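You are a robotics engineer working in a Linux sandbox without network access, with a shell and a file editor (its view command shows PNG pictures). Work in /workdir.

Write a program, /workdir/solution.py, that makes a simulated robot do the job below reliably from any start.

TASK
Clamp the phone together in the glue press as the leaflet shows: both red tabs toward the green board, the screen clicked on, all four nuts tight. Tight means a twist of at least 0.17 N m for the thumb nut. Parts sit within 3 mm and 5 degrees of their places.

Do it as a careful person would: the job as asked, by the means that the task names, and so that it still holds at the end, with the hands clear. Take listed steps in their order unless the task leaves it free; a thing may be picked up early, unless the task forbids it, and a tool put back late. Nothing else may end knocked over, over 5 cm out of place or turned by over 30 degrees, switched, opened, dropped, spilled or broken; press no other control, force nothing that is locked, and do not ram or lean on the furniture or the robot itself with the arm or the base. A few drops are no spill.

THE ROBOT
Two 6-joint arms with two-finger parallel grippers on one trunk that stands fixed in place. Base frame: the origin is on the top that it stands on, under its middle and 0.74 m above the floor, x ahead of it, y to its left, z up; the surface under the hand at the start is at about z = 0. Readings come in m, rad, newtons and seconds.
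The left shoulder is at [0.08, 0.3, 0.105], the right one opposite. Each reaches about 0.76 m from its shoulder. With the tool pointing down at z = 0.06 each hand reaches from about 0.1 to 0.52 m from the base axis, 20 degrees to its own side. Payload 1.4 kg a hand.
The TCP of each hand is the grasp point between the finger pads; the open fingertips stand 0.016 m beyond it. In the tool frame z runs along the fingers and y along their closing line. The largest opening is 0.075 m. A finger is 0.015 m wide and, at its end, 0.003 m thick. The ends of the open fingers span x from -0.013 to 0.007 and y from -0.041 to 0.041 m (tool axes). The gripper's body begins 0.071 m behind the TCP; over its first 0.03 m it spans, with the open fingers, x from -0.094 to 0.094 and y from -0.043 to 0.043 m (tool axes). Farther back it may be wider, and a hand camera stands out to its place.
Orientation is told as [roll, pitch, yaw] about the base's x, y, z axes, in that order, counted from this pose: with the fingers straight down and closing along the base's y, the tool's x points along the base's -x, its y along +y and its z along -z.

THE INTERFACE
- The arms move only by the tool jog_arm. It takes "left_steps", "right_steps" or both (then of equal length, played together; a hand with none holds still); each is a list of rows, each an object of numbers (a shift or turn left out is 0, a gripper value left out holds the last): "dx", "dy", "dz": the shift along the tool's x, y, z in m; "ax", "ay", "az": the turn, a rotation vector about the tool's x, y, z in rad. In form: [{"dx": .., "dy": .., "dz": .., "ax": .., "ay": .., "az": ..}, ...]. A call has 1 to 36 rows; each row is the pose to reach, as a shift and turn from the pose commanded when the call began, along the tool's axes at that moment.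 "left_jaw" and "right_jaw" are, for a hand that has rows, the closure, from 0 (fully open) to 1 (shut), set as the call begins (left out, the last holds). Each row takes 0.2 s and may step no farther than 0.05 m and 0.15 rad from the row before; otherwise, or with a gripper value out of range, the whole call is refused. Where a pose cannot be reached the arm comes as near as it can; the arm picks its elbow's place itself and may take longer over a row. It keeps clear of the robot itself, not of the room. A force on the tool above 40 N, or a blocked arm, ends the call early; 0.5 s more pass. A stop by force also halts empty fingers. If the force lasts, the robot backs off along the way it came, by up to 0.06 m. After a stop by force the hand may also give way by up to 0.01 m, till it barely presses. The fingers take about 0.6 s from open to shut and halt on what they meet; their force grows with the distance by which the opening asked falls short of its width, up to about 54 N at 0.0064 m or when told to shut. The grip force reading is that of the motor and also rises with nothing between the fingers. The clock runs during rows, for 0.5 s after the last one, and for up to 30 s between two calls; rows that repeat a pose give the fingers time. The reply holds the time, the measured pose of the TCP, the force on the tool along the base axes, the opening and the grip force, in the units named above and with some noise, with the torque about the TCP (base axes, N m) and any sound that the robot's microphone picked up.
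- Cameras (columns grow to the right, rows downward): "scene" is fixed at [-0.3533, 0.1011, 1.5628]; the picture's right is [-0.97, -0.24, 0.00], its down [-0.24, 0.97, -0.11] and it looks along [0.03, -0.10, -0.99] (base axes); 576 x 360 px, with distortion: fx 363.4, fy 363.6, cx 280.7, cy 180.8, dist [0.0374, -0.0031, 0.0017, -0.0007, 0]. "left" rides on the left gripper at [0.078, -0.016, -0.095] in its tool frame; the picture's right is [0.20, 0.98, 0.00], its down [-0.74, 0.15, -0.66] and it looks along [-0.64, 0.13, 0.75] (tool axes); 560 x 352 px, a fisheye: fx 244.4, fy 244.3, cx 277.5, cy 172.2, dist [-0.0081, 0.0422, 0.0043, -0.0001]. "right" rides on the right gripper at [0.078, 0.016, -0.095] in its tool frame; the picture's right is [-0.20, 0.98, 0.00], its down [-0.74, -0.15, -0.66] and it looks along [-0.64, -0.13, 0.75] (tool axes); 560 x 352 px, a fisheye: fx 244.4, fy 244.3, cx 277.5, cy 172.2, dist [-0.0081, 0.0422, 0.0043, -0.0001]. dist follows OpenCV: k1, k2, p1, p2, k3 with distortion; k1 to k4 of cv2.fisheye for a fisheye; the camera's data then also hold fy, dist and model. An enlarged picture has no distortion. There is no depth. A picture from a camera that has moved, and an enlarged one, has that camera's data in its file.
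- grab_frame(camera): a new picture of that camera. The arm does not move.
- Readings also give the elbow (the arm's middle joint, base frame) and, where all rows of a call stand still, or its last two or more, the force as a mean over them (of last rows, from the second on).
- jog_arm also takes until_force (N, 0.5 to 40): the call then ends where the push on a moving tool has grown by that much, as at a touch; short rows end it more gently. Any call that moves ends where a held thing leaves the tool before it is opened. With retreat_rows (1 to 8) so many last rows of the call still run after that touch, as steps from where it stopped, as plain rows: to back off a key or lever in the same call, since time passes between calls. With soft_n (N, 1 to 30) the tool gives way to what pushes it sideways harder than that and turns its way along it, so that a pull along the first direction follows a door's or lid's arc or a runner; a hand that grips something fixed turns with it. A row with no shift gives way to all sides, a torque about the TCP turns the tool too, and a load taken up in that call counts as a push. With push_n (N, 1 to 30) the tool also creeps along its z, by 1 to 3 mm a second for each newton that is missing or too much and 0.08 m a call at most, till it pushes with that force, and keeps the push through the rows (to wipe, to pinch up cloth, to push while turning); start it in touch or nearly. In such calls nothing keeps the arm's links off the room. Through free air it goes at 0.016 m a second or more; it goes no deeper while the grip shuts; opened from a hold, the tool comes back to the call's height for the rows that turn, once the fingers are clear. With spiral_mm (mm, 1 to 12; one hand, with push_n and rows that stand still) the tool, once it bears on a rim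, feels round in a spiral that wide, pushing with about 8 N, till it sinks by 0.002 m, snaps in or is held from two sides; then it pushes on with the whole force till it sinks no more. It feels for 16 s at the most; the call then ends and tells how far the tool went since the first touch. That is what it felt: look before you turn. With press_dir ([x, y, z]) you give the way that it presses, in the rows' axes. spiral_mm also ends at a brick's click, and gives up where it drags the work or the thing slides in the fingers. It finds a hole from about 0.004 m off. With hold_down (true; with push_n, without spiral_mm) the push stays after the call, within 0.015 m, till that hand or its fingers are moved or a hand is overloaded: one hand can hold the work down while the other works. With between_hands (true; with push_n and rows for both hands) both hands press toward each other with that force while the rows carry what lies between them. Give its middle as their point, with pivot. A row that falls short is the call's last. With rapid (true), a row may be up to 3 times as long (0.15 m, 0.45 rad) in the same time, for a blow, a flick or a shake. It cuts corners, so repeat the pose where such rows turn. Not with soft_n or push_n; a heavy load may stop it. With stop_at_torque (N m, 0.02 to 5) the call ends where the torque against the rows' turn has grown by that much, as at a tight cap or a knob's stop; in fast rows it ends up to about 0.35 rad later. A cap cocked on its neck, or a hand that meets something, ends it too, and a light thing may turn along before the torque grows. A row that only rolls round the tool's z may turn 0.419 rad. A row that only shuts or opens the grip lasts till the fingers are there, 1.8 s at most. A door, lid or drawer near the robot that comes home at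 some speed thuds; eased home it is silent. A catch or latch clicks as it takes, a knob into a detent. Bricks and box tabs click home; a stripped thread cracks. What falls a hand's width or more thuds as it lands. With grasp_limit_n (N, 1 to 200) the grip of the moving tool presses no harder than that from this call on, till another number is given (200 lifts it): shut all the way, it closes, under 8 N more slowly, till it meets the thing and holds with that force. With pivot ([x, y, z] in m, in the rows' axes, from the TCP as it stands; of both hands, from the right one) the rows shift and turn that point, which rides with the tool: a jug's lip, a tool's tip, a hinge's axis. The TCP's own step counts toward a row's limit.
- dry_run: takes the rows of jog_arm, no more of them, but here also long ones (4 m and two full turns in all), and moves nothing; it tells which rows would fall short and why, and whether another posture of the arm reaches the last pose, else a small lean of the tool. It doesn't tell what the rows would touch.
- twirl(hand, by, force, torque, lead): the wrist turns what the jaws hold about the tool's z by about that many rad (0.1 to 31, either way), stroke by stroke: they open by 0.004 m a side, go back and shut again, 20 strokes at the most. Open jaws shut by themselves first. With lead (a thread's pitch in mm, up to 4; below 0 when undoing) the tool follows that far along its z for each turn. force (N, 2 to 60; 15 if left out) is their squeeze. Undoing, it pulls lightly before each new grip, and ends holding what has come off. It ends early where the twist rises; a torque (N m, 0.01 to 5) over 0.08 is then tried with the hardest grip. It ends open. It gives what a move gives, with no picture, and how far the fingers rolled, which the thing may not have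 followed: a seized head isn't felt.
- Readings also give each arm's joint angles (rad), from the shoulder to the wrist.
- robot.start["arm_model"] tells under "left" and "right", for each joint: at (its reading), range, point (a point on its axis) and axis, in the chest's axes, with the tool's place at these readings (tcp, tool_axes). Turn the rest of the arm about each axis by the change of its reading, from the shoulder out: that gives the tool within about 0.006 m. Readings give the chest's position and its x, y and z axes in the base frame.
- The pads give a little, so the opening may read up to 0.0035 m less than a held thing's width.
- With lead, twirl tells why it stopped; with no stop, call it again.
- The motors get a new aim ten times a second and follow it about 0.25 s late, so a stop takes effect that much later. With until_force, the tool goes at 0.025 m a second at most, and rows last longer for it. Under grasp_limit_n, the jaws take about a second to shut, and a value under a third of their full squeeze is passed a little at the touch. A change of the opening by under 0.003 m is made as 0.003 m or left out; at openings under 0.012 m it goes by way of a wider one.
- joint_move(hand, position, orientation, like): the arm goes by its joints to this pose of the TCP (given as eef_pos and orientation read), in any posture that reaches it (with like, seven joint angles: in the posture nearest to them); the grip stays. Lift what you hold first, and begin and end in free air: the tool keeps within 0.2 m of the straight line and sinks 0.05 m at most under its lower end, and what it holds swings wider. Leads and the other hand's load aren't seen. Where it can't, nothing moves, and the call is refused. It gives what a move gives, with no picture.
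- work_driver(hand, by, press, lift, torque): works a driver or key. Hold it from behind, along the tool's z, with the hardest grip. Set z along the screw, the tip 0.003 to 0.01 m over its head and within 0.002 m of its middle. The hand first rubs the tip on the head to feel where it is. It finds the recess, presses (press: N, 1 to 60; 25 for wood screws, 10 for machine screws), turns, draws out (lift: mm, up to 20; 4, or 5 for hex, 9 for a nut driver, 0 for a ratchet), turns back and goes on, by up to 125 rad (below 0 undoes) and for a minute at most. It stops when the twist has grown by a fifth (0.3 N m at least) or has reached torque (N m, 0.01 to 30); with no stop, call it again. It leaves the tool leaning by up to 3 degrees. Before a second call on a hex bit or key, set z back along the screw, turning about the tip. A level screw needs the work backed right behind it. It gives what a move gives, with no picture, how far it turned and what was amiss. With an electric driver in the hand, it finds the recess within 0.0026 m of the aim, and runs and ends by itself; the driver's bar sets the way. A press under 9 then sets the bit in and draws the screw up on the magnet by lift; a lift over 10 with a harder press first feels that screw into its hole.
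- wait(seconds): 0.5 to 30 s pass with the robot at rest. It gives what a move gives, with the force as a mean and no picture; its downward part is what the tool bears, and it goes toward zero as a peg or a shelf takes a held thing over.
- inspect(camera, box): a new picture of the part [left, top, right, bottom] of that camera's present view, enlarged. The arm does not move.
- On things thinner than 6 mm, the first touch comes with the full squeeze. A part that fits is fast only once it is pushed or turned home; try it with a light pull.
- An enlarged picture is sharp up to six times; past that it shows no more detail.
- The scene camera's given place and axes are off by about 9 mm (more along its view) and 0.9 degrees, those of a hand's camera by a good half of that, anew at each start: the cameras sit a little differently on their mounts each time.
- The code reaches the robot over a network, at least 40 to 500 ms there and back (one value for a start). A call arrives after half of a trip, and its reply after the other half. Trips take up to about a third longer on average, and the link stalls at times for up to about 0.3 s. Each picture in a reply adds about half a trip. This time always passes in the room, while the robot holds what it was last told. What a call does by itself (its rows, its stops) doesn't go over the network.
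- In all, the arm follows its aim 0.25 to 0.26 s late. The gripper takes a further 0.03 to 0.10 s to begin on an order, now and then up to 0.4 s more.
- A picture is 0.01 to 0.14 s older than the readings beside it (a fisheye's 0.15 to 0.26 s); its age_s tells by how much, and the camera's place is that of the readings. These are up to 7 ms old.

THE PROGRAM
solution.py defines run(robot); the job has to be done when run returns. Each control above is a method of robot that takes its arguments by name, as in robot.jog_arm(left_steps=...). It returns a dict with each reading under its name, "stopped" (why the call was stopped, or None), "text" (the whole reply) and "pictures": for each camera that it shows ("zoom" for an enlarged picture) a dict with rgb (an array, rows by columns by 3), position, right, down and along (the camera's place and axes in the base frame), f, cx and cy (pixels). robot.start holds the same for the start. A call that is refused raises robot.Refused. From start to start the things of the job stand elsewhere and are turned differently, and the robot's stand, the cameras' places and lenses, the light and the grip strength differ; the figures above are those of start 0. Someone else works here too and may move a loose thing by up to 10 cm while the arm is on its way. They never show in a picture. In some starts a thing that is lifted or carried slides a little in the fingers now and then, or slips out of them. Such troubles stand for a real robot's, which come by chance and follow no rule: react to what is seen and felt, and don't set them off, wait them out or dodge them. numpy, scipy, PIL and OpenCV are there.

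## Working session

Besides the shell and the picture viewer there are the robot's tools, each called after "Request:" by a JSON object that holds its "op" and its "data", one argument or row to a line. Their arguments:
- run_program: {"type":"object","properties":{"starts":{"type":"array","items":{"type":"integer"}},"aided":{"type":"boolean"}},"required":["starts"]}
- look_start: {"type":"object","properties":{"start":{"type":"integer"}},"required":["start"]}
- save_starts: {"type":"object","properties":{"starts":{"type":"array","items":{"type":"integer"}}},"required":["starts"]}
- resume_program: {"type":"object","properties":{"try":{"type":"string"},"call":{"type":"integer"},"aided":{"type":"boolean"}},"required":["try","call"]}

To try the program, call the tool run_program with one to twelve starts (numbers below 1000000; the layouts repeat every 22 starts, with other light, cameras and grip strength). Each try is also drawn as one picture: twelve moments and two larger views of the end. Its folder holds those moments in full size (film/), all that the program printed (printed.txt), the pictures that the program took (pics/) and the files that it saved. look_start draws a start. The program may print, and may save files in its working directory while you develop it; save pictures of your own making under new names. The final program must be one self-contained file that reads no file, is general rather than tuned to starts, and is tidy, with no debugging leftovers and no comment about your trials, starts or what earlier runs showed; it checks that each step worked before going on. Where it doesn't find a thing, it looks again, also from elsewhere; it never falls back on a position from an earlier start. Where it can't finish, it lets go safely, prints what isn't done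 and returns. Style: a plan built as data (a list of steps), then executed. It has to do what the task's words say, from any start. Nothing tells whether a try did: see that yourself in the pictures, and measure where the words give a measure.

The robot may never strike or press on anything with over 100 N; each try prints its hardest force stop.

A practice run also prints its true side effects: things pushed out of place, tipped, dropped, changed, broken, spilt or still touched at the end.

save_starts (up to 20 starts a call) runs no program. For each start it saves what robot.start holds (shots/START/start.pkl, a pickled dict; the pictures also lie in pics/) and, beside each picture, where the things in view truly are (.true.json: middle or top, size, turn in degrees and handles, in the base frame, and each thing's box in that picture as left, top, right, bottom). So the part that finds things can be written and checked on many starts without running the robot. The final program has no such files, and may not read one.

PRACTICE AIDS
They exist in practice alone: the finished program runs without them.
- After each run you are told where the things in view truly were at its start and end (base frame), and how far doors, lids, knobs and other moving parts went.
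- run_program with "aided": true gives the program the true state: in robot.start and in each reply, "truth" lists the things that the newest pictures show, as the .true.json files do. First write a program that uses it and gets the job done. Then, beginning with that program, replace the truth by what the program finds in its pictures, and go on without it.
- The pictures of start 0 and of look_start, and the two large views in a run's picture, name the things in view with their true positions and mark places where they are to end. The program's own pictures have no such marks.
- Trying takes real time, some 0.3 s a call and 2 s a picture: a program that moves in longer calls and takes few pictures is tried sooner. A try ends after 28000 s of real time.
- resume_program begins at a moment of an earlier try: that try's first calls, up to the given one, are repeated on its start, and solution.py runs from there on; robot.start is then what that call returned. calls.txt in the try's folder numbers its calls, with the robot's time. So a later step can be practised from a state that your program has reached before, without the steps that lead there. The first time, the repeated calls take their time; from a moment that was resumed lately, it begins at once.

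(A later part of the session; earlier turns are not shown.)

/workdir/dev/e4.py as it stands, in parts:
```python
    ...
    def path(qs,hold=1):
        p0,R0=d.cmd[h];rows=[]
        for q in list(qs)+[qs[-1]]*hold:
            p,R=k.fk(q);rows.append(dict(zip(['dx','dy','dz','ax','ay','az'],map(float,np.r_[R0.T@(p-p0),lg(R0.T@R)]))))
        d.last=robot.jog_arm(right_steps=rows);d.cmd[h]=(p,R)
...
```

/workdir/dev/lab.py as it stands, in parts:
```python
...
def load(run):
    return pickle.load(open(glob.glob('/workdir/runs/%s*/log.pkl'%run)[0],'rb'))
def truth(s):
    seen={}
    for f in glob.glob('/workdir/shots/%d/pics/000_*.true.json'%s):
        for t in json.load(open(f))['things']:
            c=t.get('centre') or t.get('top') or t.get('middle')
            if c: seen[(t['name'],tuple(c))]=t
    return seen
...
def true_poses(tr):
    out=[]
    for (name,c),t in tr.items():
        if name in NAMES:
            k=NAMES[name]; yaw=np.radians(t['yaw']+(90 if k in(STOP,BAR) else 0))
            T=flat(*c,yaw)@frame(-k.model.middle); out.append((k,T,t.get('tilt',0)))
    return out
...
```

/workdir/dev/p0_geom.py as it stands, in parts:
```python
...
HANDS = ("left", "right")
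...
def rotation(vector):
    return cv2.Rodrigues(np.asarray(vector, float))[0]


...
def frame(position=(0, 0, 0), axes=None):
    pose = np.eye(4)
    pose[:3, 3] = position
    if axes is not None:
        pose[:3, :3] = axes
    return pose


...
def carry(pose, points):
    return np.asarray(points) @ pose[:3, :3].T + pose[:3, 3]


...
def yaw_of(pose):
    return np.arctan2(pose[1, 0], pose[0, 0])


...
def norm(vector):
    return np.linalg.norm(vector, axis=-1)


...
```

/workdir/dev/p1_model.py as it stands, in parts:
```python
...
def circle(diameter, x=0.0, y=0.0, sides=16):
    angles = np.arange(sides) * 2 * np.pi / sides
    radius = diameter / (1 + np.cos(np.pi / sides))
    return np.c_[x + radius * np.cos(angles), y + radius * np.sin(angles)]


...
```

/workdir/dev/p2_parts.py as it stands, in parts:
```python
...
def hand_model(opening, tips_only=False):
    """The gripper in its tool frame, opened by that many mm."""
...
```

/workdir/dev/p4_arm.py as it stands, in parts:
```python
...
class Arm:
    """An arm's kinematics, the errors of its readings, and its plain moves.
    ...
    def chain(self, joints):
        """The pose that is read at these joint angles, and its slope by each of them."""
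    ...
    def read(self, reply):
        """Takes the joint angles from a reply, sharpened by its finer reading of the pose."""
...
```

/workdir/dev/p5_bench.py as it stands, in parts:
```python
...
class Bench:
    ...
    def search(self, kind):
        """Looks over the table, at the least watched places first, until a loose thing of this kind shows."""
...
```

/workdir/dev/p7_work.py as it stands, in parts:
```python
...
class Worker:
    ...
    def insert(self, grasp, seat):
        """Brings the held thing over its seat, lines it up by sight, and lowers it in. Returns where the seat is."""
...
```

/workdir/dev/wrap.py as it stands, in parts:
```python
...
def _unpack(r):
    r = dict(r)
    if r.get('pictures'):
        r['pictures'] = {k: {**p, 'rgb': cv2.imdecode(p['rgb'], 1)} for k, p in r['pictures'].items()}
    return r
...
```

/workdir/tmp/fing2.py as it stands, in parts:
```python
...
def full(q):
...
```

```bash
cd /workdir; cat > tmp/t16.py <<'EOF'
import sys,re; sys.path.insert(0,'/workdir/dev'); from lab import *; import lab
rows,Lq=pickle.load(open('/workdir/tmp/probe_rows.pkl','rb'))
log=load('013_start0')
class R: start=lab._unpack(log[0][2])
L,Rr=[Arm(R,h) for h in HANDS]
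def pts(a,joints):
    turned, shift, points = np.eye(3), np.zeros(3), np.zeros((6, 3))
    for k, change in enumerate(joints - a.home):
        points[k] = turned @ a.points[k] + shift
        turned = turned @ rotation(a.axes[k] * change)
        shift = points[k] - turned @ a.points[k]
    return points, frame(shift, turned) @ a.tcp
def seg(a,b,n=14): return a+(b-a)*np.linspace(0,1,n)[:,None]
def dseg(P,a,b):
    d=b-a; t=np.clip((P-a)@d/max(d@d,1e-12),0,1); return norm(P-a-t[:,None]*d).min()
Lp,LT=pts(L,Lq); F=[];Y=[];S=[]
for md,q,bad,s in rows:
    p,T=pts(Rr,q)
    parts={'upper':seg(p[1],p[2]),'elbow':p[2:3],'fore':seg(p[2],p[3]),'j4':p[3:4],'j5':p[4:5],'j6':p[5:6],'wrist':seg(p[3],p[5]),'roll':seg(p[5],carry(T,(-.044,0,-.06))),'tcp':T[None,:3,3],'fing':seg(T[:3,3],carry(T,(-.03,0,-.06))),
      'cam':carry(T,[(.078,.016,-.095)]),'hand':carry(T,hand_model(75).shell[::6]),'body':seg(carry(T,(-.044,-.04,-.08)),carry(T,(-.044,.04,-.08)))}
    obs={'mast%d'%x:(np.array([x/1e3,0,0]),np.array([x/1e3,0,.8])) for x in (-60,-30,0)}
    obs.update(ownbase=(p[0]*[1,1,0],p[0]),ownsh=(p[1],p[1]),ownupper=(p[1],p[2]),obase=(Lp[0]*[1,1,0],Lp[0]),osh=(Lp[1],Lp[1]),oupper=(Lp[1],Lp[2]),beam=(np.array([0,-.3,0.0]),np.array([0,.3,0.0])),chest=(np.array([0,0,.105]),)*2)
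    f={(a,b):dseg(P,*o) for a,P in parts.items() for b,o in obs.items() if not(b.startswith('own') and a in('upper','elbow','fore'))}
    F.append(list(f.values()));Y.append(bad);S.append(s)
names=list(f);F=np.array(F);Y=np.array(Y)>0;S=np.array(S); print(F.shape,Y.sum())
pickle.dump((names,F,Y,S),open('/workdir/tmp/probe_feat.pkl','wb'))
left=Y.copy()
for it in range(9):
    t=np.sort(F[~Y],0)[2]
    gain=((F<t+0.001)&left[:,None]).sum(0); o=np.argsort(-gain)[:4]
    print([(names[j],t[j].round(3),gain[j]) for j in o]); left&=~(F[:,o[0]]<t[o[0]]+.001)
print(left.sum())
EOF
python tmp/t16.py
```

```text
(3552, 134) 256
[(('body', 'chest'), np.float64(0.064), np.int64(38)), (('j6', 'mast-30'), np.float64(0.107), np.int64(34)), (('body', 'mast0'), np.float64(0.058), np.int64(33)), (('j6', 'mast-60'), np.float64(0.129), np.int64(31))]
[(('cam', 'mast0'), np.float64(0.03), np.int64(21)), (('cam', 'mast-30'), np.float64(0.047), np.int64(18)), (('cam', 'chest'), np.float64(0.031), np.int64(18)), (('fing', 'ownsh'), np.float64(0.111), np.int64(14))]
[(('fing', 'ownupper'), np.float64(0.111), np.int64(14)), (('fing', 'ownsh'), np.float64(0.111), np.int64(14)), (('cam', 'ownupper'), np.float64(0.058), np.int64(13)), (('j6', 'mast-30'), np.float64(0.107), np.int64(12))]
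[(('j6', 'mast-30'), np.float64(0.107), np.int64(12)), (('cam', 'ownupper'), np.float64(0.058), np.int64(12)), (('j6', 'mast-60'), np.float64(0.129), np.int64(11)), (('cam', 'ownsh'), np.float64(0.06), np.int64(10))]
[(('cam', 'ownupper'), np.float64(0.058), np.int64(12)), (('cam', 'ownsh'), np.float64(0.06), np.int64(10)), (('cam', 'ownbase'), np.float64(0.089), np.int64(7)), (('fing', 'chest'), np.float64(0.088), np.int64(6))]
[(('fing', 'chest'), np.float64(0.088), np.int64(6)), (('fore', 'mast-30'), np.float64(0.069), np.int64(5)), (('fore', 'mast-60'), np.float64(0.098), np.int64(5)), (('fore', 'mast0'), np.float64(0.039), np.int64(5))]
[(('fore', 'mast-30'), np.float64(0.069), np.int64(5)), (('fore', 'mast0'), np.float64(0.039), np.int64(5)), (('fore', 'mast-60'), np.float64(0.098), np.int64(5)), (('upper', 'mast-60'), np.float64(0.148), np.int64(4))]
[(('body', 'obase'), np.float64(0.119), np.int64(4)), (('upper', 'mast-60'), np.float64(0.148), np.int64(3)), (('upper', 'obase'), np.float64(0.4), np.int64(3)), (('upper', 'mast-30'), np.float64(0.128), np.int64(3))]
[(('upper', 'mast-60'), np.float64(0.148), np.int64(3)), (('upper', 'mast-30'), np.float64(0.128), np.int64(3)), (('elbow', 'mast-30'), np.float64(0.128), np.int64(3)), (('elbow', 'mast-60'), np.float64(0.148), np.int64(3))]
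141
```

```bash
cd /workdir; cat > tmp/t17.py <<'EOF'
import sys,re; sys.path.insert(0,'/workdir/dev'); from lab import *; import lab
data,Lq=pickle.load(open('/workdir/runs/015_start0/probes.pkl','rb'))
log=load('013_start0')
class R: start=lab._unpack(log[0][2])
L,Rr=[Arm(R,h) for h in HANDS]
k=1.5; im=np.full((620,1500,3),255,np.uint8)
px=lambda p:(int(700-p[1]*1e3*k*.9),int(480-p[0]*1e3*k*.9))
for c,r in (((.06,.3),65),((.06,-.3),65),((-.03,0),40)): cv2.circle(im,px(c),int(r*k*.9),(0,0,0))
for d in data:
    mode,path,text=d
    m=re.search(r'\(row (\d+): ([^;]*); short by ([\d.]+) m and ([\d.]+) rad',text)
    if m and (int(m[1])<=10 or 'body' not in m[2]): continue
    T=Rr.chain(path[int(m[1])-1 if m else -1])[0]; col=(0,0,255) if m else (0,160,0)
    cv2.circle(im,px(T[:3,3]),3,col,-1); cv2.line(im,px(T[:3,3]),px(carry(T,(-.044,0,-.13))),col,1,cv2.LINE_AA)
cv2.imwrite('/workdir/tmp/a.png',im)
EOF
python tmp/t17.py; python - <<'EOF'
import cv2
a=cv2.imread('/workdir/runs/014_start0/film/11_1358s.png'); print(a.shape)
cv2.imwrite('/workdir/tmp/b.png',cv2.resize(a,None,fx=1400/a.shape[1],fy=1400/a.shape[1],interpolation=cv2.INTER_CUBIC))
EOF
```

```text
(400, 640, 3)
```

View /workdir/tmp/a.png

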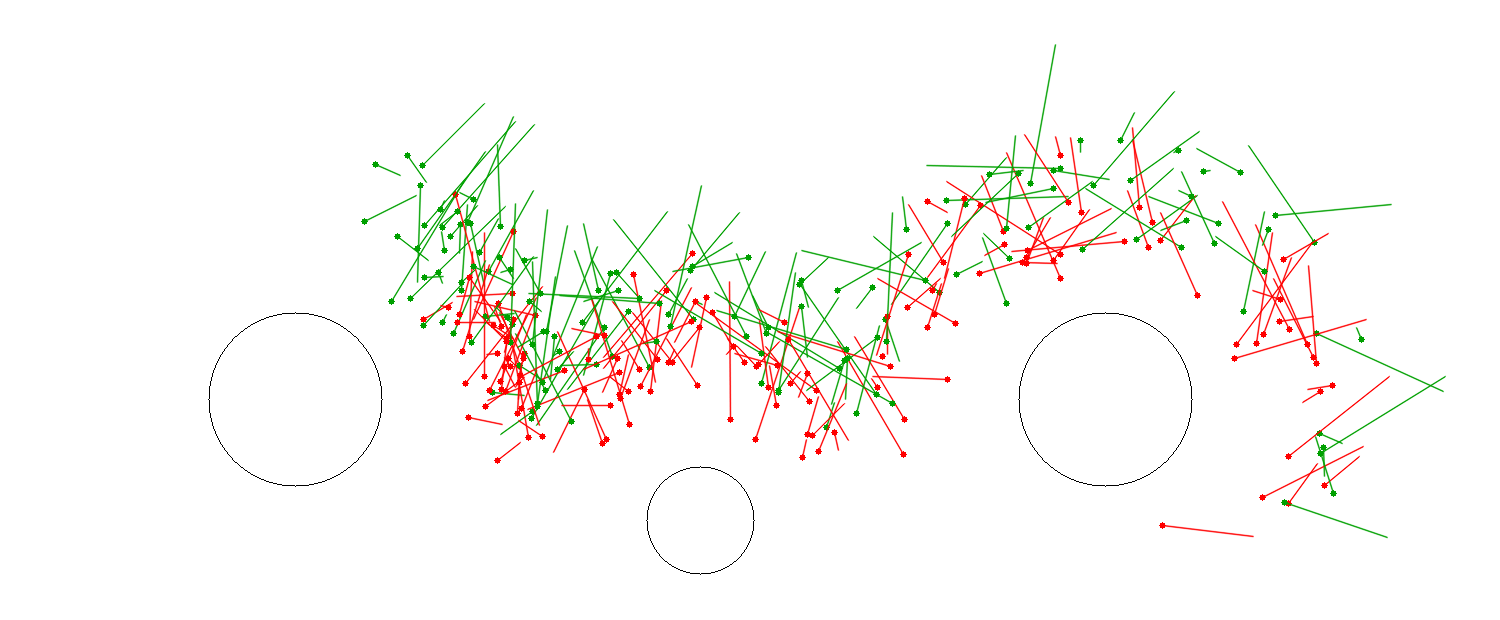

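View /workdir/tmp/b.png

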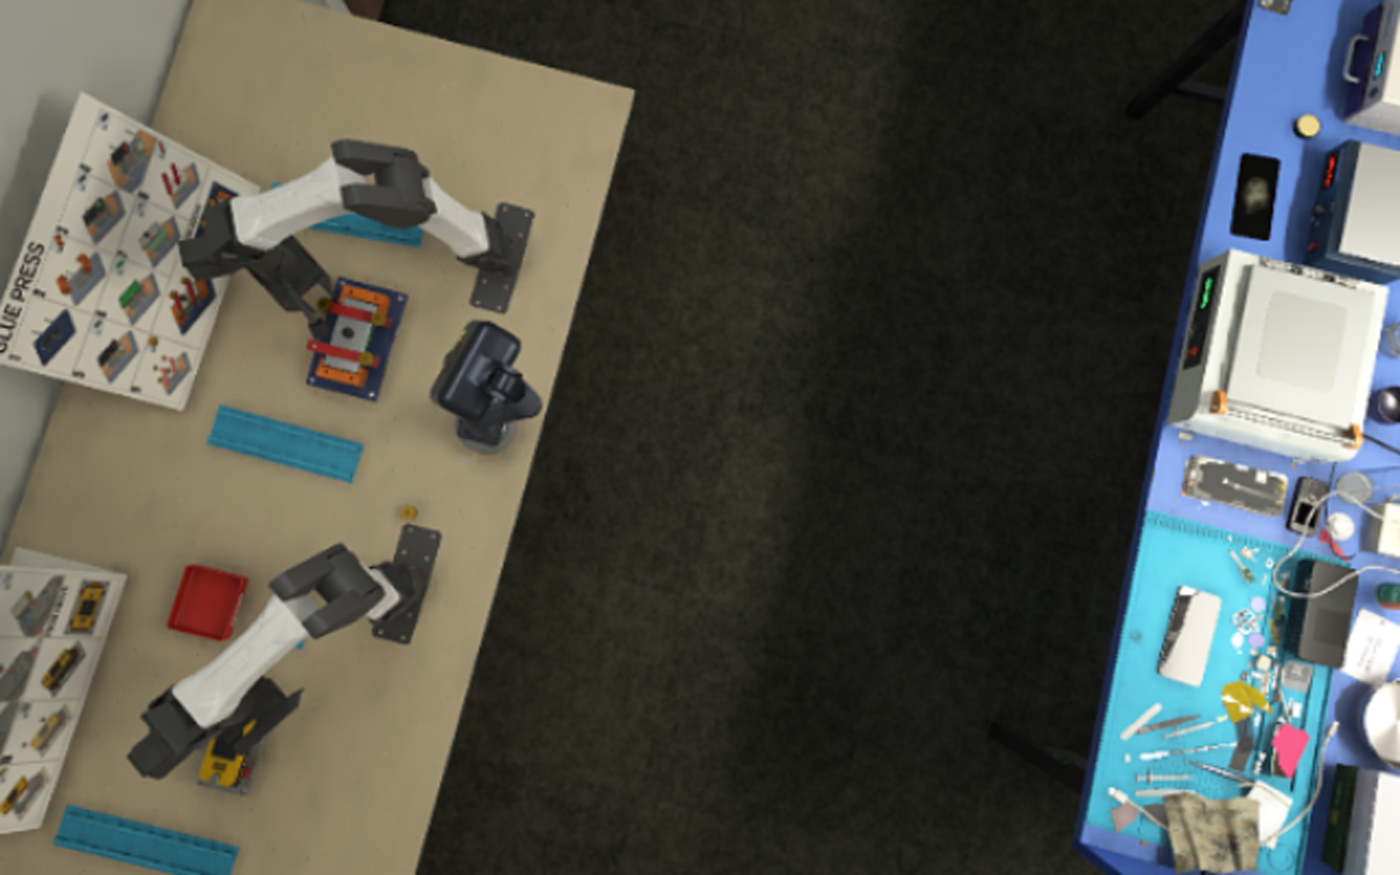

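```bash
cd /workdir; cat > tmp/t18.py <<'EOF'
import sys,re; sys.path.insert(0,'/workdir/dev'); from lab import *; import lab
data,Lq=pickle.load(open('/workdir/runs/015_start0/probes.pkl','rb'))
log=load('013_start0')
class R: start=lab._unpack(log[0][2])
L,Rr=[Arm(R,h) for h in HANDS]
exec(open('tmp/t16.py').read().split("L,Rr=[Arm(R,h) for h in HANDS]")[1].split("Lp,LT")[0])
out=[]
for d in data:
    mode,path,text=d
    m=re.search(r'\(row (\d+): ([^;]*); short by ([\d.]+) m and ([\d.]+) rad',text)
    if m and (int(m[1])<=10 or 'body' not in m[2]): continue
    q=path[int(m[1])-1 if m else -1]; p,T=pts(Rr,q)
    if mode==1: continue
    # where the arm crosses y=0
    chain=np.vstack([seg(p[i],p[i+1],40) for i in range(1,5)]); c=chain[np.abs(chain[:,1]).argmin()]
    out.append((T[1,3],'BAD' if m else 'ok ',(T[:3,3]*1e3).round(),'j6',(p[5]*1e3).round(),'cam',(carry(T,(.078,.016,-.095))*1e3).round(),'cross',(c*1e3).round(),'elbow',(p[2]*1e3).round(),'q',q.round(2), 'another' in text))
for o in sorted(out,key=lambda o:o[0])[::2]: print(*o[1:])
EOF
python tmp/t18.py
```

```text
BAD [ 123. -174.   15.] j6 [ 156. -184.  149.] cam [  42. -146.  105.] cross [ 178. -154.  186.] elbow [   1. -372.  344.] q [ 0.89 -0.44  2.6   0.92  1.62  1.06] False
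ok  [  57. -143.   20.] j6 [110. -49. 106.] cam [  37. -149.  142.] cross [127.  -0. 118.] elbow [  84. -191.  353.] q [1.35 0.35 2.11 1.22 1.41 0.24] False
ok  [ 105. -131.   20.] j6 [ 66. -79. 141.] cam [ 131. -189.  126.] cross [ 63. -35. 171.] elbow [  60. -286.  369.] q [ 1.56 -0.02  2.33  0.97  1.67 -0.66] False
ok  [  50. -116.   19.] j6 [ 114. -133.  140.] cam [ -3. -84. 127.] cross [134. -97. 174.] elbow [  43. -345.  360.] q [ 1.22 -0.26  2.53  0.9   1.39  1.49] False
ok  [  88. -107.   19.] j6 [ 56. -97. 153.] cam [ 163. -151.  108.] cross [ 58. -59. 190.] elbow [  60. -333.  364.] q [ 1.58 -0.2   2.43  0.88  1.5  -1.22] False
ok  [ 140. -102.   19.] j6 [ 176. -164.  137.] cam [140. -42. 128.] cross [ 208. -142.  173.] elbow [  26. -336.  360.] q [ 0.82 -0.27  2.55  0.83  1.34  1.99] False
ok  [ 39. -94.  19.] j6 [  58. -100.  156.] cam [ 110. -180.   72.] cross [ 72. -71. 198.] elbow [  57. -361.  356.] q [ 1.52 -0.31  2.52  0.67  1.19 -0.79] False
BAD [ 66. -86.  18.] j6 [131.   3. 102.] cam [ 45. -84. 140.] cross [137.  -0. 232.] elbow [  99. -147.  331.] q [1.32 0.55 1.84 1.32 1.37 0.34] False
BAD [ 58. -81.  19.] j6 [ 99. -49. 146.] cam [  -8. -113.  119.] cross [107.  -8. 180.] elbow [  66. -266.  369.] q [1.41 0.05 2.22 0.91 1.52 0.74] False
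BAD [ 34. -79.  19.] j6 [ 62. -87. 155.] cam [-46. -38. 105.] cross [ 57. -47. 188.] elbow [  60. -313.  367.] q [ 1.58 -0.13  2.36  0.95  1.68  1.88] False
ok  [148. -75.  19.] j6 [128. -81. 156.] cam [ 166. -180.   84.] cross [139. -57. 202.] elbow [  49. -333.  364.] q [ 1.26 -0.21  2.44  0.58  1.48 -0.73] False
ok  [145. -73.  20.] j6 [165. -95. 154.] cam [ 200. -176.   61.] cross [196. -77. 193.] elbow [  50. -317.  366.] q [ 1.02 -0.15  2.41  0.68  1.07 -1.1 ] False
BAD [104. -66.  18.] j6 [  29. -110.  125.] cam [149. -65. 134.] cross [ 10. -79. 163.] elbow [  68. -336.  363.] q [ 1.79 -0.22  2.58  0.65  1.91 -1.85] False
ok  [ 65. -58.  20.] j6 [154. -71. 124.] cam [ 30. -40. 137.] cross [184. -38. 152.] elbow [  81. -256.  368.] q [1.13 0.11 2.28 0.87 1.2  1.23] False
BAD [ 85. -58.  19.] j6 [ 94. -25. 153.] cam [  59. -140.  107.] cross [ 98.   0. 208.] elbow [  65. -261.  369.] q [1.45 0.07 2.18 0.81 1.55 0.03] False
BAD [ 68. -51.  19.] j6 [118. -44. 148.] cam [ -3. -74. 118.] cross [130.  -9. 185.] elbow [  67. -271.  369.] q [1.34 0.04 2.24 0.81 1.48 0.94] False
ok  [109. -50.  20.] j6 [168. -27. 142.] cam [ 50. -73. 126.] cross [185.   0. 198.] elbow [  89. -230.  363.] q [1.18 0.21 2.06 0.94 1.42 0.66] False
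ok  [ 94. -45.  19.] j6 [140.  34. 122.] cam [ 44. -50. 133.] cross [133.  -2. 260.] elbow [  98. -144.  329.] q [1.33 0.56 1.69 1.31 1.53 0.49] False
BAD [ 30. -41.  19.] j6 [131. -74. 108.] cam [ 27.  -6. 138.] cross [164. -42. 134.] elbow [  78. -255.  368.] q [1.19 0.11 2.37 0.76 1.02 1.62] False
ok  [106. -34.  20.] j6 [190.   9. 121.] cam [ 72. -39. 139.] cross [196.   1. 243.] elbow [ 120. -167.  337.] q [1.14 0.5  1.79 1.19 1.3  0.59] False
ok  [121. -26.  20.] j6 [169. -49. 147.] cam [ 48. -19. 119.] cross [186. -18. 187.] elbow [  74. -268.  369.] q [1.15 0.06 2.22 0.74 1.48 1.23] False
BAD [ 45. -23.  19.] j6 [147. -22. 112.] cam [ 24.  -6. 140.] cross [173.   0. 186.] elbow [  96. -203.  356.] q [1.21 0.32 2.08 0.94 1.1  1.16] False
BAD [135.  -5.  19.] j6 [ 83.   7. 147.] cam [195. -50. 118.] cross [ 80.   2. 256.] elbow [  65. -225.  363.] q [ 1.5   0.21  2.04  0.85  1.65 -1.28] False
BAD [70.  1. 19.] j6 [105.  25. 150.] cam [ -3. -34. 112.] cross [101.  -1. 270.] elbow [  73. -207.  359.] q [1.43 0.28 1.93 0.9  1.57 0.8 ] False
BAD [132.   3.  17.] j6 [102.  19. 151.] cam [205. -44. 106.] cross [102.  -0. 268.] elbow [  72. -212.  360.] q [ 1.43  0.26  1.95  0.92  1.49 -1.3 ] False
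BAD [168.   5.  17.] j6 [ 91.  72. 110.] cam [173. -22. 138.] cross [ 74.   1. 260.] elbow [  68. -122.  317.] q [ 1.53  0.64  1.6   1.23  1.96 -0.83] False
BAD [117.   6.  18.] j6 [ 82.  86. 125.] cam [130. -32. 135.] cross [ 73.   1. 270.] elbow [  68. -115.  311.] q [ 1.53  0.68  1.47  1.34  1.7  -0.55] False
BAD [87. 21. 18.] j6 [124.  50. 148.] cam [ 19. -15. 115.] cross [115.  -2. 278.] elbow [  82. -180.  349.] q [1.39 0.4  1.78 0.98 1.55 0.7 ] False
BAD [87. 23. 18.] j6 [ 97.  19. 156.] cam [193.  -6.  75.] cross [107.  -1. 270.] elbow [  74. -213.  360.] q [ 1.41  0.26  1.95  0.93  1.17 -1.63] False
BAD [140.  25.  16.] j6 [ 82.  72. 133.] cam [190.   3. 127.] cross [ 74.   0. 275.] elbow [  67. -139.  328.] q [ 1.52  0.56  1.61  1.2   1.72 -1.18] False
BAD [89. 31. 17.] j6 [132.  65. 144.] cam [ 14.  25. 115.] cross [119.  -0. 280.] elbow [  89. -156.  337.] q [1.37 0.5  1.65 1.11 1.57 0.95] False
BAD [66. 36. 19.] j6 [133.  28. 140.] cam [ 14.  73. 126.] cross [133.  -0. 264.] elbow [  87. -189.  352.] q [1.33 0.36 1.87 0.98 1.38 1.57] False
BAD [69. 44. 16.] j6 [143.   6. 127.] cam [ 32.  70. 131.] cross [152.  -1. 225.] elbow [  86. -215.  360.] q [1.27 0.26 2.07 0.72 1.26 1.67] True
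ok  [134.  45.  19.] j6 [138. 128. 130.] cam [ 96.   7. 131.] cross [112.  -2. 263.] elbow [ 98. -83. 278.] q [1.4  0.86 1.13 1.47 1.67 0.07] False
BAD [41. 52. 19.] j6 [135.  81. 116.] cam [  9.  65. 138.] cross [130.  -1. 263.] elbow [ 101. -123.  314.] q [1.34 0.66 1.54 1.2  1.18 1.04] False
BAD [65. 53. 16.] j6 [ 77.  67. 153.] cam [  5. -22.  95.] cross [ 71.  -1. 279.] elbow [  64. -188.  353.] q [1.53 0.36 1.83 0.77 1.64 0.48] True
BAD [80. 59. 17.] j6 [ 52. 128. 134.] cam [ 88.   5. 128.] cross [ 53.   0. 273.] elbow [ 55. -94. 293.] q [ 1.6   0.78  1.24  1.35  1.64 -0.38] False
ok  [141.  60.  19.] j6 [132.  86. 155.] cam [ 74. -12.  96.] cross [111.  -0. 287.] elbow [  83. -164.  341.] q [1.4  0.46 1.66 0.88 1.76 0.27] False
ok  [153.  62.  19.] j6 [134.  44. 155.] cam [247.  34.  96.] cross [130.  -2. 277.] elbow [  85. -196.  355.] q [ 1.34  0.34  1.85  0.87  1.36 -1.8 ] False
ok  [153.  66.  19.] j6 [ 77.  87. 133.] cam [191.  28. 131.] cross [ 65.   0. 276.] elbow [  63. -144.  332.] q [ 1.55  0.54  1.64  0.99  1.86 -1.22] False
BAD [30. 69. 19.] j6 [110. 106. 125.] cam [-16.  84. 133.] cross [105.   3. 269.] elbow [  89. -108.  303.] q [1.42 0.72 1.38 1.29 1.29 1.11] False
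ok  [113.  71.  19.] j6 [ 40. 121. 126.] cam [129.  29. 135.] cross [ 38.   0. 270.] elbow [ 46. -99. 297.] q [ 1.64  0.76  1.32  1.28  1.88 -0.78] False
ok  [140.  75.  19.] j6 [190.  86. 148.] cam [ 67. 100. 116.] cross [162.   1. 283.] elbow [ 116. -135.  320.] q [1.25 0.62 1.44 1.18 1.56 1.26] False
BAD [107.  77.  18.] j6 [ 76. 134. 140.] cam [152.  32. 124.] cross [ 71.  -2. 274.] elbow [ 68. -91. 289.] q [ 1.53  0.8   1.18  1.37  1.57 -0.84] False
BAD [67. 86. 18.] j6 [ 21. 109. 146.] cam [139.  68. 118.] cross [ 31.  -3. 286.] elbow [  43. -121.  316.] q [ 1.67  0.65  1.41  1.21  1.58 -1.3 ] False
ok  [43. 95. 19.] j6 [126. 138. 122.] cam [  5.  99. 137.] cross [113.   2. 257.] elbow [ 99. -79. 273.] q [1.4  0.88 1.12 1.41 1.25 0.92] False
ok  [ 95. 104.  19.] j6 [ 91. 109. 157.] cam [54.  9. 87.] cross [ 81.  -1. 288.] elbow [  70. -160.  340.] q [1.5  0.47 1.66 0.73 1.65 0.15] False
ok  [106. 108.  19.] j6 [ 74. 111. 154.] cam [168.  40. 103.] cross [ 72.   2. 289.] elbow [  66. -147.  333.] q [ 1.53  0.53  1.57  0.9   1.52 -1.06] False
ok  [ 66. 115.  19.] j6 [109. 137. 149.] cam [  0.  76. 117.] cross [ 95.   1. 285.] elbow [  82. -112.  308.] q [1.46 0.7  1.31 1.1  1.51 0.8 ] False
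BAD [ 32. 116.  19.] j6 [ 44. 135. 155.] cam [32. 21. 98.] cross [ 52.   1. 290.] elbow [  55. -131.  323.] q [ 1.6   0.6   1.46  0.89  1.46 -0.04] False
ok  [138. 118.  19.] j6 [172. 137. 152.] cam [ 77.  61. 111.] cross [139.   3. 284.] elbow [ 108. -114.  305.] q [1.32 0.71 1.28 1.06 1.51 0.48] False
ok  [ 55. 121.  19.] j6 [163. 124. 106.] cam [ 41. 146. 140.] cross [146.  -1. 252.] elbow [120. -90. 279.] q [1.29 0.85 1.25 1.27 1.04 1.27] False
ok  [100. 124.  19.] j6 [201. 113. 114.] cam [ 78. 139. 140.] cross [174.  -2. 257.] elbow [ 134. -106.  291.] q [1.21 0.79 1.31 1.17 1.09 1.25] False
ok  [ 46. 124.  19.] j6 [135.  74. 112.] cam [ 43. 159. 139.] cross [134.  -2. 250.] elbow [  96. -157.  336.] q [1.33 0.5  1.8  0.72 1.06 1.98] False
BAD [ 32. 127.  19.] j6 [109. 140. 133.] cam [-19. 135. 131.] cross [ 99.  -3. 273.] elbow [ 87. -97. 294.] q [1.44 0.78 1.25 1.2  1.31 1.26] False
ok  [162. 130.  19.] j6 [165. 120. 157.] cam [143.  22.  78.] cross [138.   3. 284.] elbow [  98. -153.  334.] q [ 1.32  0.52  1.59  0.65  1.47 -0.18] False
BAD [ 53. 133.  19.] j6 [ 82. 121. 154.] cam [133.  48.  61.] cross [ 87.  -1. 285.] elbow [  74. -148.  334.] q [ 1.48  0.53  1.6   0.73  1.1  -0.87] False
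BAD [ 72. 134.  18.] j6 [ 59. 135. 155.] cam [-38. 149.  72.] cross [ 49.   3. 287.] elbow [  53. -111.  308.] q [1.61 0.69 1.3  1.16 1.99 1.6 ] False
BAD [ 49. 135.  17.] j6 [ 76. 134. 153.] cam [-40. 113. 101.] cross [ 68.   1. 289.] elbow [  65. -125.  319.] q [1.54 0.63 1.41 0.98 1.68 1.19] False
BAD [184. 138.  19.] j6 [119. 168. 136.] cam [233. 110. 129.] cross [ 93.   1. 258.] elbow [ 85. -70. 263.] q [ 1.46  0.93  0.96  1.36  1.77 -1.33] False
ok  [115. 139.  19.] j6 [129. 152. 156.] cam [172.  52.  88.] cross [113.  -1. 286.] elbow [  94. -108.  303.] q [ 1.4   0.72  1.25  1.05  1.26 -0.78] False
ok  [156. 140.  19.] j6 [154. 148. 157.] cam [195.  46.  90.] cross [128.   2. 287.] elbow [ 101. -116.  309.] q [ 1.35  0.69  1.3   0.96  1.38 -0.74] False
BAD [ 90. 142.  19.] j6 [ 82. 134. 157.] cam [ -8. 185.  81.] cross [ 66.  -2. 288.] elbow [  64. -110.  308.] q [1.55 0.7  1.29 1.19 1.94 1.87] False
BAD [103. 143.  19.] j6 [127. 167. 153.] cam [ 23. 108. 107.] cross [101.  -2. 275.] elbow [ 89. -86. 282.] q [1.44 0.84 1.05 1.22 1.65 0.8 ] False
BAD [ 66. 144.  16.] j6 [124. 123. 139.] cam [ 16. 189. 120.] cross [109.  -1. 281.] elbow [  90. -119.  312.] q [1.41 0.67 1.4  1.08 1.43 1.84] False
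BAD [114. 147.  18.] j6 [128. 152. 155.] cam [ 19. 125.  94.] cross [101.   2. 285.] elbow [  86. -106.  302.] q [1.44 0.73 1.24 1.06 1.75 1.03] False
BAD [ 73. 147.  18.] j6 [122. 128. 145.] cam [  4. 170. 119.] cross [106.   2. 284.] elbow [  87. -122.  315.] q [1.42 0.65 1.41 1.01 1.51 1.61] False
ok  [165. 148.  19.] j6 [149. 138. 156.] cam [254. 103.  92.] cross [127.   1. 287.] elbow [ 101. -117.  309.] q [ 1.35  0.69  1.3   1.05  1.34 -1.55] False
BAD [ 14. 150.  17.] j6 [ 28. 133. 154.] cam [106.  82.  65.] cross [ 47.  -3. 287.] elbow [  53. -139.  328.] q [ 1.61  0.56  1.54  0.74  1.2  -1.02] False
BAD [114. 153.  18.] j6 [104. 138. 155.] cam [18. 95. 70.] cross [ 83.  -3. 288.] elbow [  72. -139.  328.] q [1.49 0.57 1.53 0.7  1.87 0.79] False
BAD [ 66. 156.  19.] j6 [135. 121. 133.] cam [ 25. 186. 132.] cross [120.  -0. 276.] elbow [  95. -127.  318.] q [1.37 0.63 1.49 0.92 1.31 1.79] False
ok  [121. 159.  19.] j6 [123. 137. 156.] cam [91. 49. 68.] cross [104.   2. 282.] elbow [  82. -150.  334.] q [1.42 0.52 1.62 0.52 1.54 0.02] False
BAD [ 77. 159.  16.] j6 [184. 160. 103.] cam [ 65. 198. 133.] cross [154.   3. 223.] elbow [135. -59. 230.] q [1.27 1.08 0.84 1.5  1.05 1.39] False
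ok  [208. 168.  19.] j6 [213. 178. 157.] cam [237.  71.  91.] cross [161.  -1. 264.] elbow [134. -81. 263.] q [ 1.25  0.93  0.88  1.17  1.34 -0.71] False
ok  [102. 169.  19.] j6 [166. 123. 133.] cam [ 57. 191. 133.] cross [142.   2. 273.] elbow [ 107. -129.  317.] q [1.31 0.64 1.49 0.84 1.32 1.74] False
BAD [150. 170.  18.] j6 [118. 148. 150.] cam [237. 160. 106.] cross [101.  -2. 285.] elbow [  86. -109.  305.] q [ 1.44  0.71  1.28  1.05  1.48 -1.9 ] False
BAD [ 46. 172.  18.] j6 [ 41. 146. 154.] cam [41. 56. 63.] cross [ 47.   1. 281.] elbow [  53. -145.  332.] q [ 1.61  0.54  1.61  0.49  1.58 -0.1 ] False
BAD [ 71. 174.  19.] j6 [144. 117. 122.] cam [ 48. 200. 138.] cross [129.  -1. 266.] elbow [  98. -135.  323.] q [1.34 0.6  1.6  0.73 1.22 1.97] False
ok  [146. 177.  19.] j6 [156. 166. 157.] cam [248. 133.  74.] cross [131.   0. 274.] elbow [110. -88. 280.] q [ 1.34  0.85  1.03  1.21  1.16 -1.57] False
ok  [190. 177.  19.] j6 [168. 178. 156.] cam [ 76. 163.  67.] cross [119.   3. 273.] elbow [101. -86. 280.] q [1.38 0.85 1.04 1.06 2.01 1.03] False
BAD [117. 180.  18.] j6 [117. 151. 154.] cam [132.  64.  61.] cross [102.   1. 281.] elbow [  82. -139.  327.] q [ 1.43  0.57  1.56  0.51  1.41 -0.4 ] False
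BAD [211. 181.  19.] j6 [117. 156. 116.] cam [241. 178. 139.] cross [ 87.   0. 265.] elbow [ 78. -98. 296.] q [ 1.48  0.76  1.35  0.88  2.01 -2.  ] False
ok  [180. 185.  19.] j6 [203. 165. 154.] cam [101. 226. 106.] cross [149.  -2. 267.] elbow [125. -82. 269.] q [1.28 0.9  0.93 1.24 1.69 1.65] False
ok  [170. 190.  19.] j6 [184. 192. 157.] cam [116. 105.  92.] cross [136.  -0. 268.] elbow [115. -82. 272.] q [1.32 0.89 0.96 1.02 1.55 0.24] False
ok  [187. 191.  19.] j6 [263. 122. 111.] cam [173. 208. 142.] cross [218.  -0. 249.] elbow [ 157. -115.  290.] q [1.09 0.8  1.32 0.85 1.08 1.76] False
ok  [154. 193.  19.] j6 [146. 191. 157.] cam [184.  92.  85.] cross [116.   1. 275.] elbow [ 99. -88. 282.] q [ 1.39  0.83  1.06  0.96  1.43 -0.65] False
ok  [189. 204.  19.] j6 [266. 136. 112.] cam [192. 237. 139.] cross [215.   1. 246.] elbow [ 163. -100.  271.] q [1.09 0.89 1.14 1.01 1.06 1.94] False
ok  [114. 205.  19.] j6 [145. 177. 151.] cam [ 31. 221. 110.] cross [112.   1. 274.] elbow [ 97. -88. 283.] q [1.4  0.83 1.08 1.07 1.64 1.58] False
ok  [218. 207.  19.] j6 [146. 209. 138.] cam [269. 172. 127.] cross [106.  -3. 228.] elbow [ 99. -47. 225.] q [ 1.42  1.1   0.63  1.33  1.79 -1.55] False
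ok  [134. 215.  19.] j6 [203. 144. 116.] cam [121. 240. 140.] cross [166.  -1. 260.] elbow [ 127. -111.  298.] q [1.23 0.75 1.38 0.76 1.16 2.02] False
ok  [180. 224.  19.] j6 [162. 201. 154.] cam [111. 130.  60.] cross [117.  -1. 274.] elbow [ 99. -95. 290.] q [1.38 0.8  1.18 0.66 1.75 0.24] False
ok  [234. 241.  19.] j6 [226. 222. 156.] cam [182. 139.  68.] cross [155.   2. 246.] elbow [134. -66. 243.] q [1.26 1.02 0.74 0.9  1.59 0.02] False
```

```bash
cd /workdir; cat > tmp/t19.py <<'EOF'
import sys,re; sys.path.insert(0,'/workdir/dev'); from lab import *; import lab
data,Lq=pickle.load(open('/workdir/runs/015_start0/probes.pkl','rb'))
log=load('013_start0')
class R: start=lab._unpack(log[0][2])
L,Rr=[Arm(R,h) for h in HANDS]
exec(open('tmp/t16.py').read().split("L,Rr=[Arm(R,h) for h in HANDS]")[1].split("Lp,LT")[0])
Lp,LT=pts(L,Lq); F=[];Y=[];I=[]
def box(P,c,h): return norm(np.maximum(np.abs(P-c)-h,0)).min()
def feats(q):
    p,T=pts(Rr,q)
    parts={'fore':seg(p[2],p[3]),'wrist':np.vstack([seg(p[3],p[4],4),seg(p[4],p[5],4)]),'roll':seg(p[5],carry(T,(-.044,0,-.08)),4),'body':seg(carry(T,(-.044,-.04,-.08)),carry(T,(-.044,.04,-.08)),4),
       'fing':carry(T,[(x,y,z) for y in(-.0375,.0375) for x,z in((0,.016),(-.01,-.02),(-.02,-.05))]),'cam':carry(T,[(.078,.016,-.095)])}
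    f={}
    for a,P in parts.items():
        f[a,'mast']=dseg(P,np.array([-.03,0,0]),np.array([-.03,0,.8]))
        if a=='fore': continue
        f[a,'base']=min(dseg(P,b[0]*[1,1,0],b[0]) for b in (p,Lp)); f[a,'upper']=min(dseg(P,b[1],b[2]) for b in (p,Lp))
        if a in('fing','cam'): f[a,'plate']=min(box(P,np.array([.06,y,0]),np.array([.036,.1,.02])) for y in(.3,-.3))
    return f
for i,d in enumerate(data):
    mode,path,text=d
    m=re.search(r'\(row (\d+): ([^;]*); short by ([\d.]+) m and ([\d.]+) rad',text)
    if m and (int(m[1])<=11 or 'body' not in m[2]): continue
    k=int(m[1])-1 if m else 22
    F.append(list(feats(path[k-1]).values())); Y.append(0 if m else -1); I.append((i,k-1))
    if m: F.append(list(feats(path[k]).values())); Y.append(1); I.append((i,k))
names=list(feats(path[0])); F=np.array(F);Y=np.array(Y); print(F.shape,(Y==1).sum(),(Y==-1).sum())
def loss(t):
    m=(F-t).min(1); e=np.where(Y==1,np.maximum(m,0),np.maximum(-m,0)); return np.sum(np.log1p((e/.003)**2)*np.where(Y==-1,.4,1))
best=None; rng=np.random.default_rng(0)
for trial in range(12):
    t=np.quantile(F,.02,axis=0)*rng.uniform(.5,1.1,len(names))
    for it in range(6):
        for j in rng.permutation(len(t)):
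            c=np.r_[0,np.arange(.01,.17,.002)]; l=[]
            for v in c: t[j]=v; l.append(loss(t)+v*1e-3)
            t[j]=c[np.argmin(l)]
    if best is None or loss(t)<best[0]: best=loss(t),t.copy()
l,t=best; m=(F-t).min(1); j=(F-t).argmin(1)
print(l)
for k,n in enumerate(names): print(n,t[k].round(3),((j==k)&(Y==1)).sum(),np.sort(m[(j==k)&(Y==1)]*1e3).round().astype(int), 'min ok',np.sort(F[Y<1,k])[:4].round(3))
print('ok violating',np.sort(m[Y==-1]*1e3)[:30].round(),np.sort(m[Y==0]*1e3)[:20].round())
for a in np.flatnonzero((Y==1)&(m>.008)):
    q=data[I[a][0]][1][I[a][1]]; p,T=pts(Rr,q); print(names[j[a]],(m[a]*1e3).round(),(T[:3,3]*1e3).round(),'j6',(p[5]*1e3).round(),'cam',(carry(T,(.078,.016,-.095))*1e3).round(),q.round(2))
EOF
python tmp/t19.py
```

```text
(412, 18) 135 142
156.8712985606905
('fore', 'mast') 0.066 1 [-1] min ok [0.067 0.068 0.069 0.072]
('wrist', 'mast') 0.0 0 [] min ok [0.093 0.093 0.094 0.098]
('wrist', 'base') 0.0 0 [] min ok [0.136 0.145 0.146 0.151]
('wrist', 'upper') 0.124 16 [-24 -16 -11 -10  -7  -6  -2  -2  -2  -1  -1   1   2   3   7   9] min ok [0.092 0.1   0.107 0.109]
('roll', 'mast') 0.11 10 [-30  -8  -3  -2  -1   0   1   4  16  20] min ok [0.088 0.109 0.11  0.11 ]
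('roll', 'base') 0.0 0 [] min ok [0.123 0.128 0.129 0.129]
('roll', 'upper') 0.12 1 [-1] min ok [0.105 0.107 0.11  0.114]
('body', 'mast') 0.086 11 [-11  -8  -4  -1  -1   0   0  10  20  29  30] min ok [0.082 0.084 0.086 0.089]
('body', 'base') 0.118 18 [-41 -33 -13 -12 -11  -7  -6  -4  -3  -2   2   4   6   9   9  12  12  16] min ok [0.083 0.091 0.104 0.109]
('body', 'upper') 0.0 0 [] min ok [0.071 0.075 0.076 0.083]
('fing', 'mast') 0.084 16 [-17 -16 -11 -11  -9  -2  -1  -1  -1   0   0   0   3   4   7  16] min ok [0.075 0.076 0.08  0.081]
('fing', 'base') 0.0 0 [] min ok [0.071 0.076 0.08  0.083]
('fing', 'upper') 0.0 0 [] min ok [0.079 0.081 0.084 0.084]
('fing', 'plate') 0.016 33 [-16 -13 -12 -11 -11 -10 -10  -9  -9  -8  -7  -4  -3  -3  -2  -2  -1   0   0   1   1   2   3   4   5   6   7   8  13  15  17  18  26] min ok [0.    0.003 0.007 0.007]
('cam', 'mast') 0.05 9 [-9 -7 -5 -2  0  1  9 24 24] min ok [0.042 0.049 0.05  0.052]
('cam', 'base') 0.09 6 [-8  0  1  1  1  6] min ok [0.08  0.087 0.088 0.089]
('cam', 'upper') 0.062 14 [-12 -11  -9  -7  -5  -4  -3  -2  -2   1   1   1   2   3] min ok [0.056 0.058 0.058 0.058]
('cam', 'plate') 0.0 0 [] min ok [0.038 0.055 0.057 0.057]
ok violating [-32. -24. -14.  -9.  -9.  -8.  -5.  -4.  -3.  -1.   1.   1.   1.   2.   2.   2.   2.   3.   4.   4.   5.   6.   7.   7.   7.   8.   8.   8.   9.   9.] [-35. -27. -22. -17. -16. -13.  -9.  -9.  -8.  -8.  -8.  -8.  -7.  -6.  -6.  -6.  -6.  -4.  -4.  -4.]
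('body', 'mast') 30.0 [168.   5.  17.] j6 [ 91.  72. 110.] cam [173. -22. 138.] [ 1.53  0.64  1.6   1.23  1.96 -0.83]
('body', 'base') 9.0 [ 32. 127.  19.] j6 [109. 140. 133.] cam [-19. 135. 131.] [1.44 0.78 1.25 1.2  1.31 1.26]
('body', 'base') 12.0 [ 90. 131.  18.] j6 [124. 148. 151.] cam [ 28.  75. 110.] [1.43 0.72 1.27 1.05 1.53 0.61]
('fing', 'mast') 16.0 [ 71. -67.  18.] j6 [ 80. -75. 155.] cam [-29. -82.  89.] [ 1.52 -0.15  2.39  0.75  1.81  1.25]
('fing', 'plate') 26.0 [  92. -135.   20.] j6 [  94. -136.  158.] cam [ 154. -221.   83.] [ 1.31 -0.43  2.57  0.83  1.28 -1.01]
('body', 'mast') 29.0 [  84. -141.   17.] j6 [110. -57. 124.] cam [  85. -183.  134.] [ 1.35  0.21  2.18  1.12  1.46 -0.19]
('body', 'base') 12.0 [ 121. -139.   19.] j6 [  93. -139.  155.] cam [ 211. -145.  105.] [ 1.35 -0.32  2.51  1.02  1.46 -1.89]
('roll', 'mast') 20.0 [132.   3.  17.] j6 [102.  19. 151.] cam [205. -44. 106.] [ 1.43  0.26  1.95  0.92  1.49 -1.3 ]
('body', 'mast') 20.0 [140.  25.  16.] j6 [ 82.  72. 133.] cam [190.   3. 127.] [ 1.52  0.56  1.61  1.2   1.72 -1.18]
('fing', 'plate') 18.0 [ 53. 133.  19.] j6 [ 82. 121. 154.] cam [133.  48.  61.] [ 1.48  0.53  1.6   0.73  1.1  -0.87]
('cam', 'mast') 24.0 [89. 83. 17.] j6 [ 98.  83. 155.] cam [ 43. -10.  85.] [1.47 0.37 1.81 0.65 1.59 0.26]
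('fing', 'plate') 13.0 [ 77. 133.  18.] j6 [ 88. 132. 156.] cam [178.  89.  76.] [ 1.48  0.65  1.37  1.06  1.18 -1.38]
('roll', 'mast') 16.0 [124.  -9.  19.] j6 [101. -24. 154.] cam [216.  -4. 102.] [ 1.41  0.12  2.12  0.91  1.43 -2.02]
('body', 'base') 9.0 [  70. -469.   20.] j6 [  67. -450.  156.] cam [ -34. -436.   78.] [-1.61 -0.51  2.62  0.88  1.22 -1.52]
('fing', 'plate') 17.0 [  69. -132.   20.] j6 [  75. -127.  157.] cam [ -33. -138.   89.] [ 1.54 -0.34  2.51  0.92  1.84  1.29]
('body', 'base') 16.0 [ 167. -154.   20.] j6 [  92. -131.  133.] cam [ 206. -189.  132.] [ 1.44 -0.25  2.56  0.87  1.85 -1.34]
('fing', 'plate') 8.0 [123. 178.  19.] j6 [150. 171. 154.] cam [142.  70.  75.] [ 1.36  0.73  1.26  0.83  1.24 -0.35]
('fing', 'plate') 15.0 [ 128. -154.   20.] j6 [ 150. -178.  154.] cam [ 184. -257.   59.] [ 0.81 -0.46  2.61  0.9   1.01 -1.35]
('cam', 'mast') 24.0 [117. -62.  20.] j6 [126. -43. 156.] cam [42. 16. 80.] [1.35 0.17 2.07 1.16 1.84 1.93]
('wrist', 'upper') 9.0 [ 32. 116.  19.] j6 [ 44. 135. 155.] cam [32. 21. 98.] [ 1.6   0.6   1.46  0.89  1.46 -0.04]
('cam', 'mast') 9.0 [107.  70.  18.] j6 [112.  95. 154.] cam [13. 40. 93.] [1.46 0.53 1.57 1.02 1.81 0.86]
('body', 'mast') 10.0 [117.   6.  18.] j6 [ 82.  86. 125.] cam [130. -32. 135.] [ 1.53  0.68  1.47  1.34  1.7  -0.55]
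```

```bash
cd /workdir; cat > tmp/t20.py <<'EOF'
import sys; sys.path.insert(0,'/workdir/dev'); from lab import *
out=[]
for s in range(20):
    for k,T,tilt in true_poses(truth(s)):
        c=carry(T,k.model.middle); S=min(np.hypot(c[0]-.06,abs(c[1])-.3),9); M=np.hypot(c[0]+.03,c[1])
        if S<0.165 or M<0.15 or c[0]<0.11: print(s,k.name,(c*1e3).round(),round(np.degrees(yaw_of(T))),'S',round(S*1e3),'M',round(M*1e3)); out.append((s,k.name,T))
pickle.dump(out,open('/workdir/tmp/hard.pkl','wb'))
EOF
python tmp/t20.py
```

```text
0 battery [110. -15.   2.] 87 S 289 M 141
0 thumb nut [ 89. 181.   7.] 2 S 122 M 217
1 phone body [145. 172.  15.] -112 S 154 M 245
1 pad [ 191. -382.   16.] -72 S 155 M 441
2 thumb nut [62. 91.  7.] 78 S 209 M 129
3 phone body [183. 324.  15.] -97 S 125 M 388
3 pressure plate [ 197. -216.   19.] 78 S 161 M 313
4 thumb nut [ 97. 126.   7.] -135 S 178 M 179
8 battery [132. 175.   2.] -127 S 144 M 238
8 pad [ 165. -241.   16.] -102 S 120 M 310
10 pad [ 177. -208.   16.] -99 S 149 M 293
11 phone body [177. 223.  15.] -92 S 140 M 304
11 thumb nut [ 62. -66.   7.] 142 S 234 M 113
12 pad [ 219. -288.   16.] -97 S 159 M 381
13 pad [ 195. -208.   16.] -93 S 163 M 306
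14 pad [ 202. -258.   16.] -89 S 148 M 347
14 thumb nut [ 39. -91.   7.] -156 S 210 M 114
15 phone body [202. 377.  15.] -107 S 162 M 443
16 end stop [115.  27.  13.] -175 S 278 M 147
17 phone body [192. 228.  15.] -90 S 150 M 318
17 pad [ 201. -233.   16.] -106 S 156 M 328
```

Request:
{"op": "save_starts", "data": {
  "starts": [22,25,44]
}}

```text
shots/22: start.pkl, pics/000_scene.true.json, pics/000_right.true.json, pics/000_left.true.json
shots/25: start.pkl, pics/000_scene.true.json, pics/000_right.true.json, pics/000_left.true.json
shots/44: start.pkl, pics/000_scene.true.json, pics/000_right.true.json, pics/000_left.true.json
```

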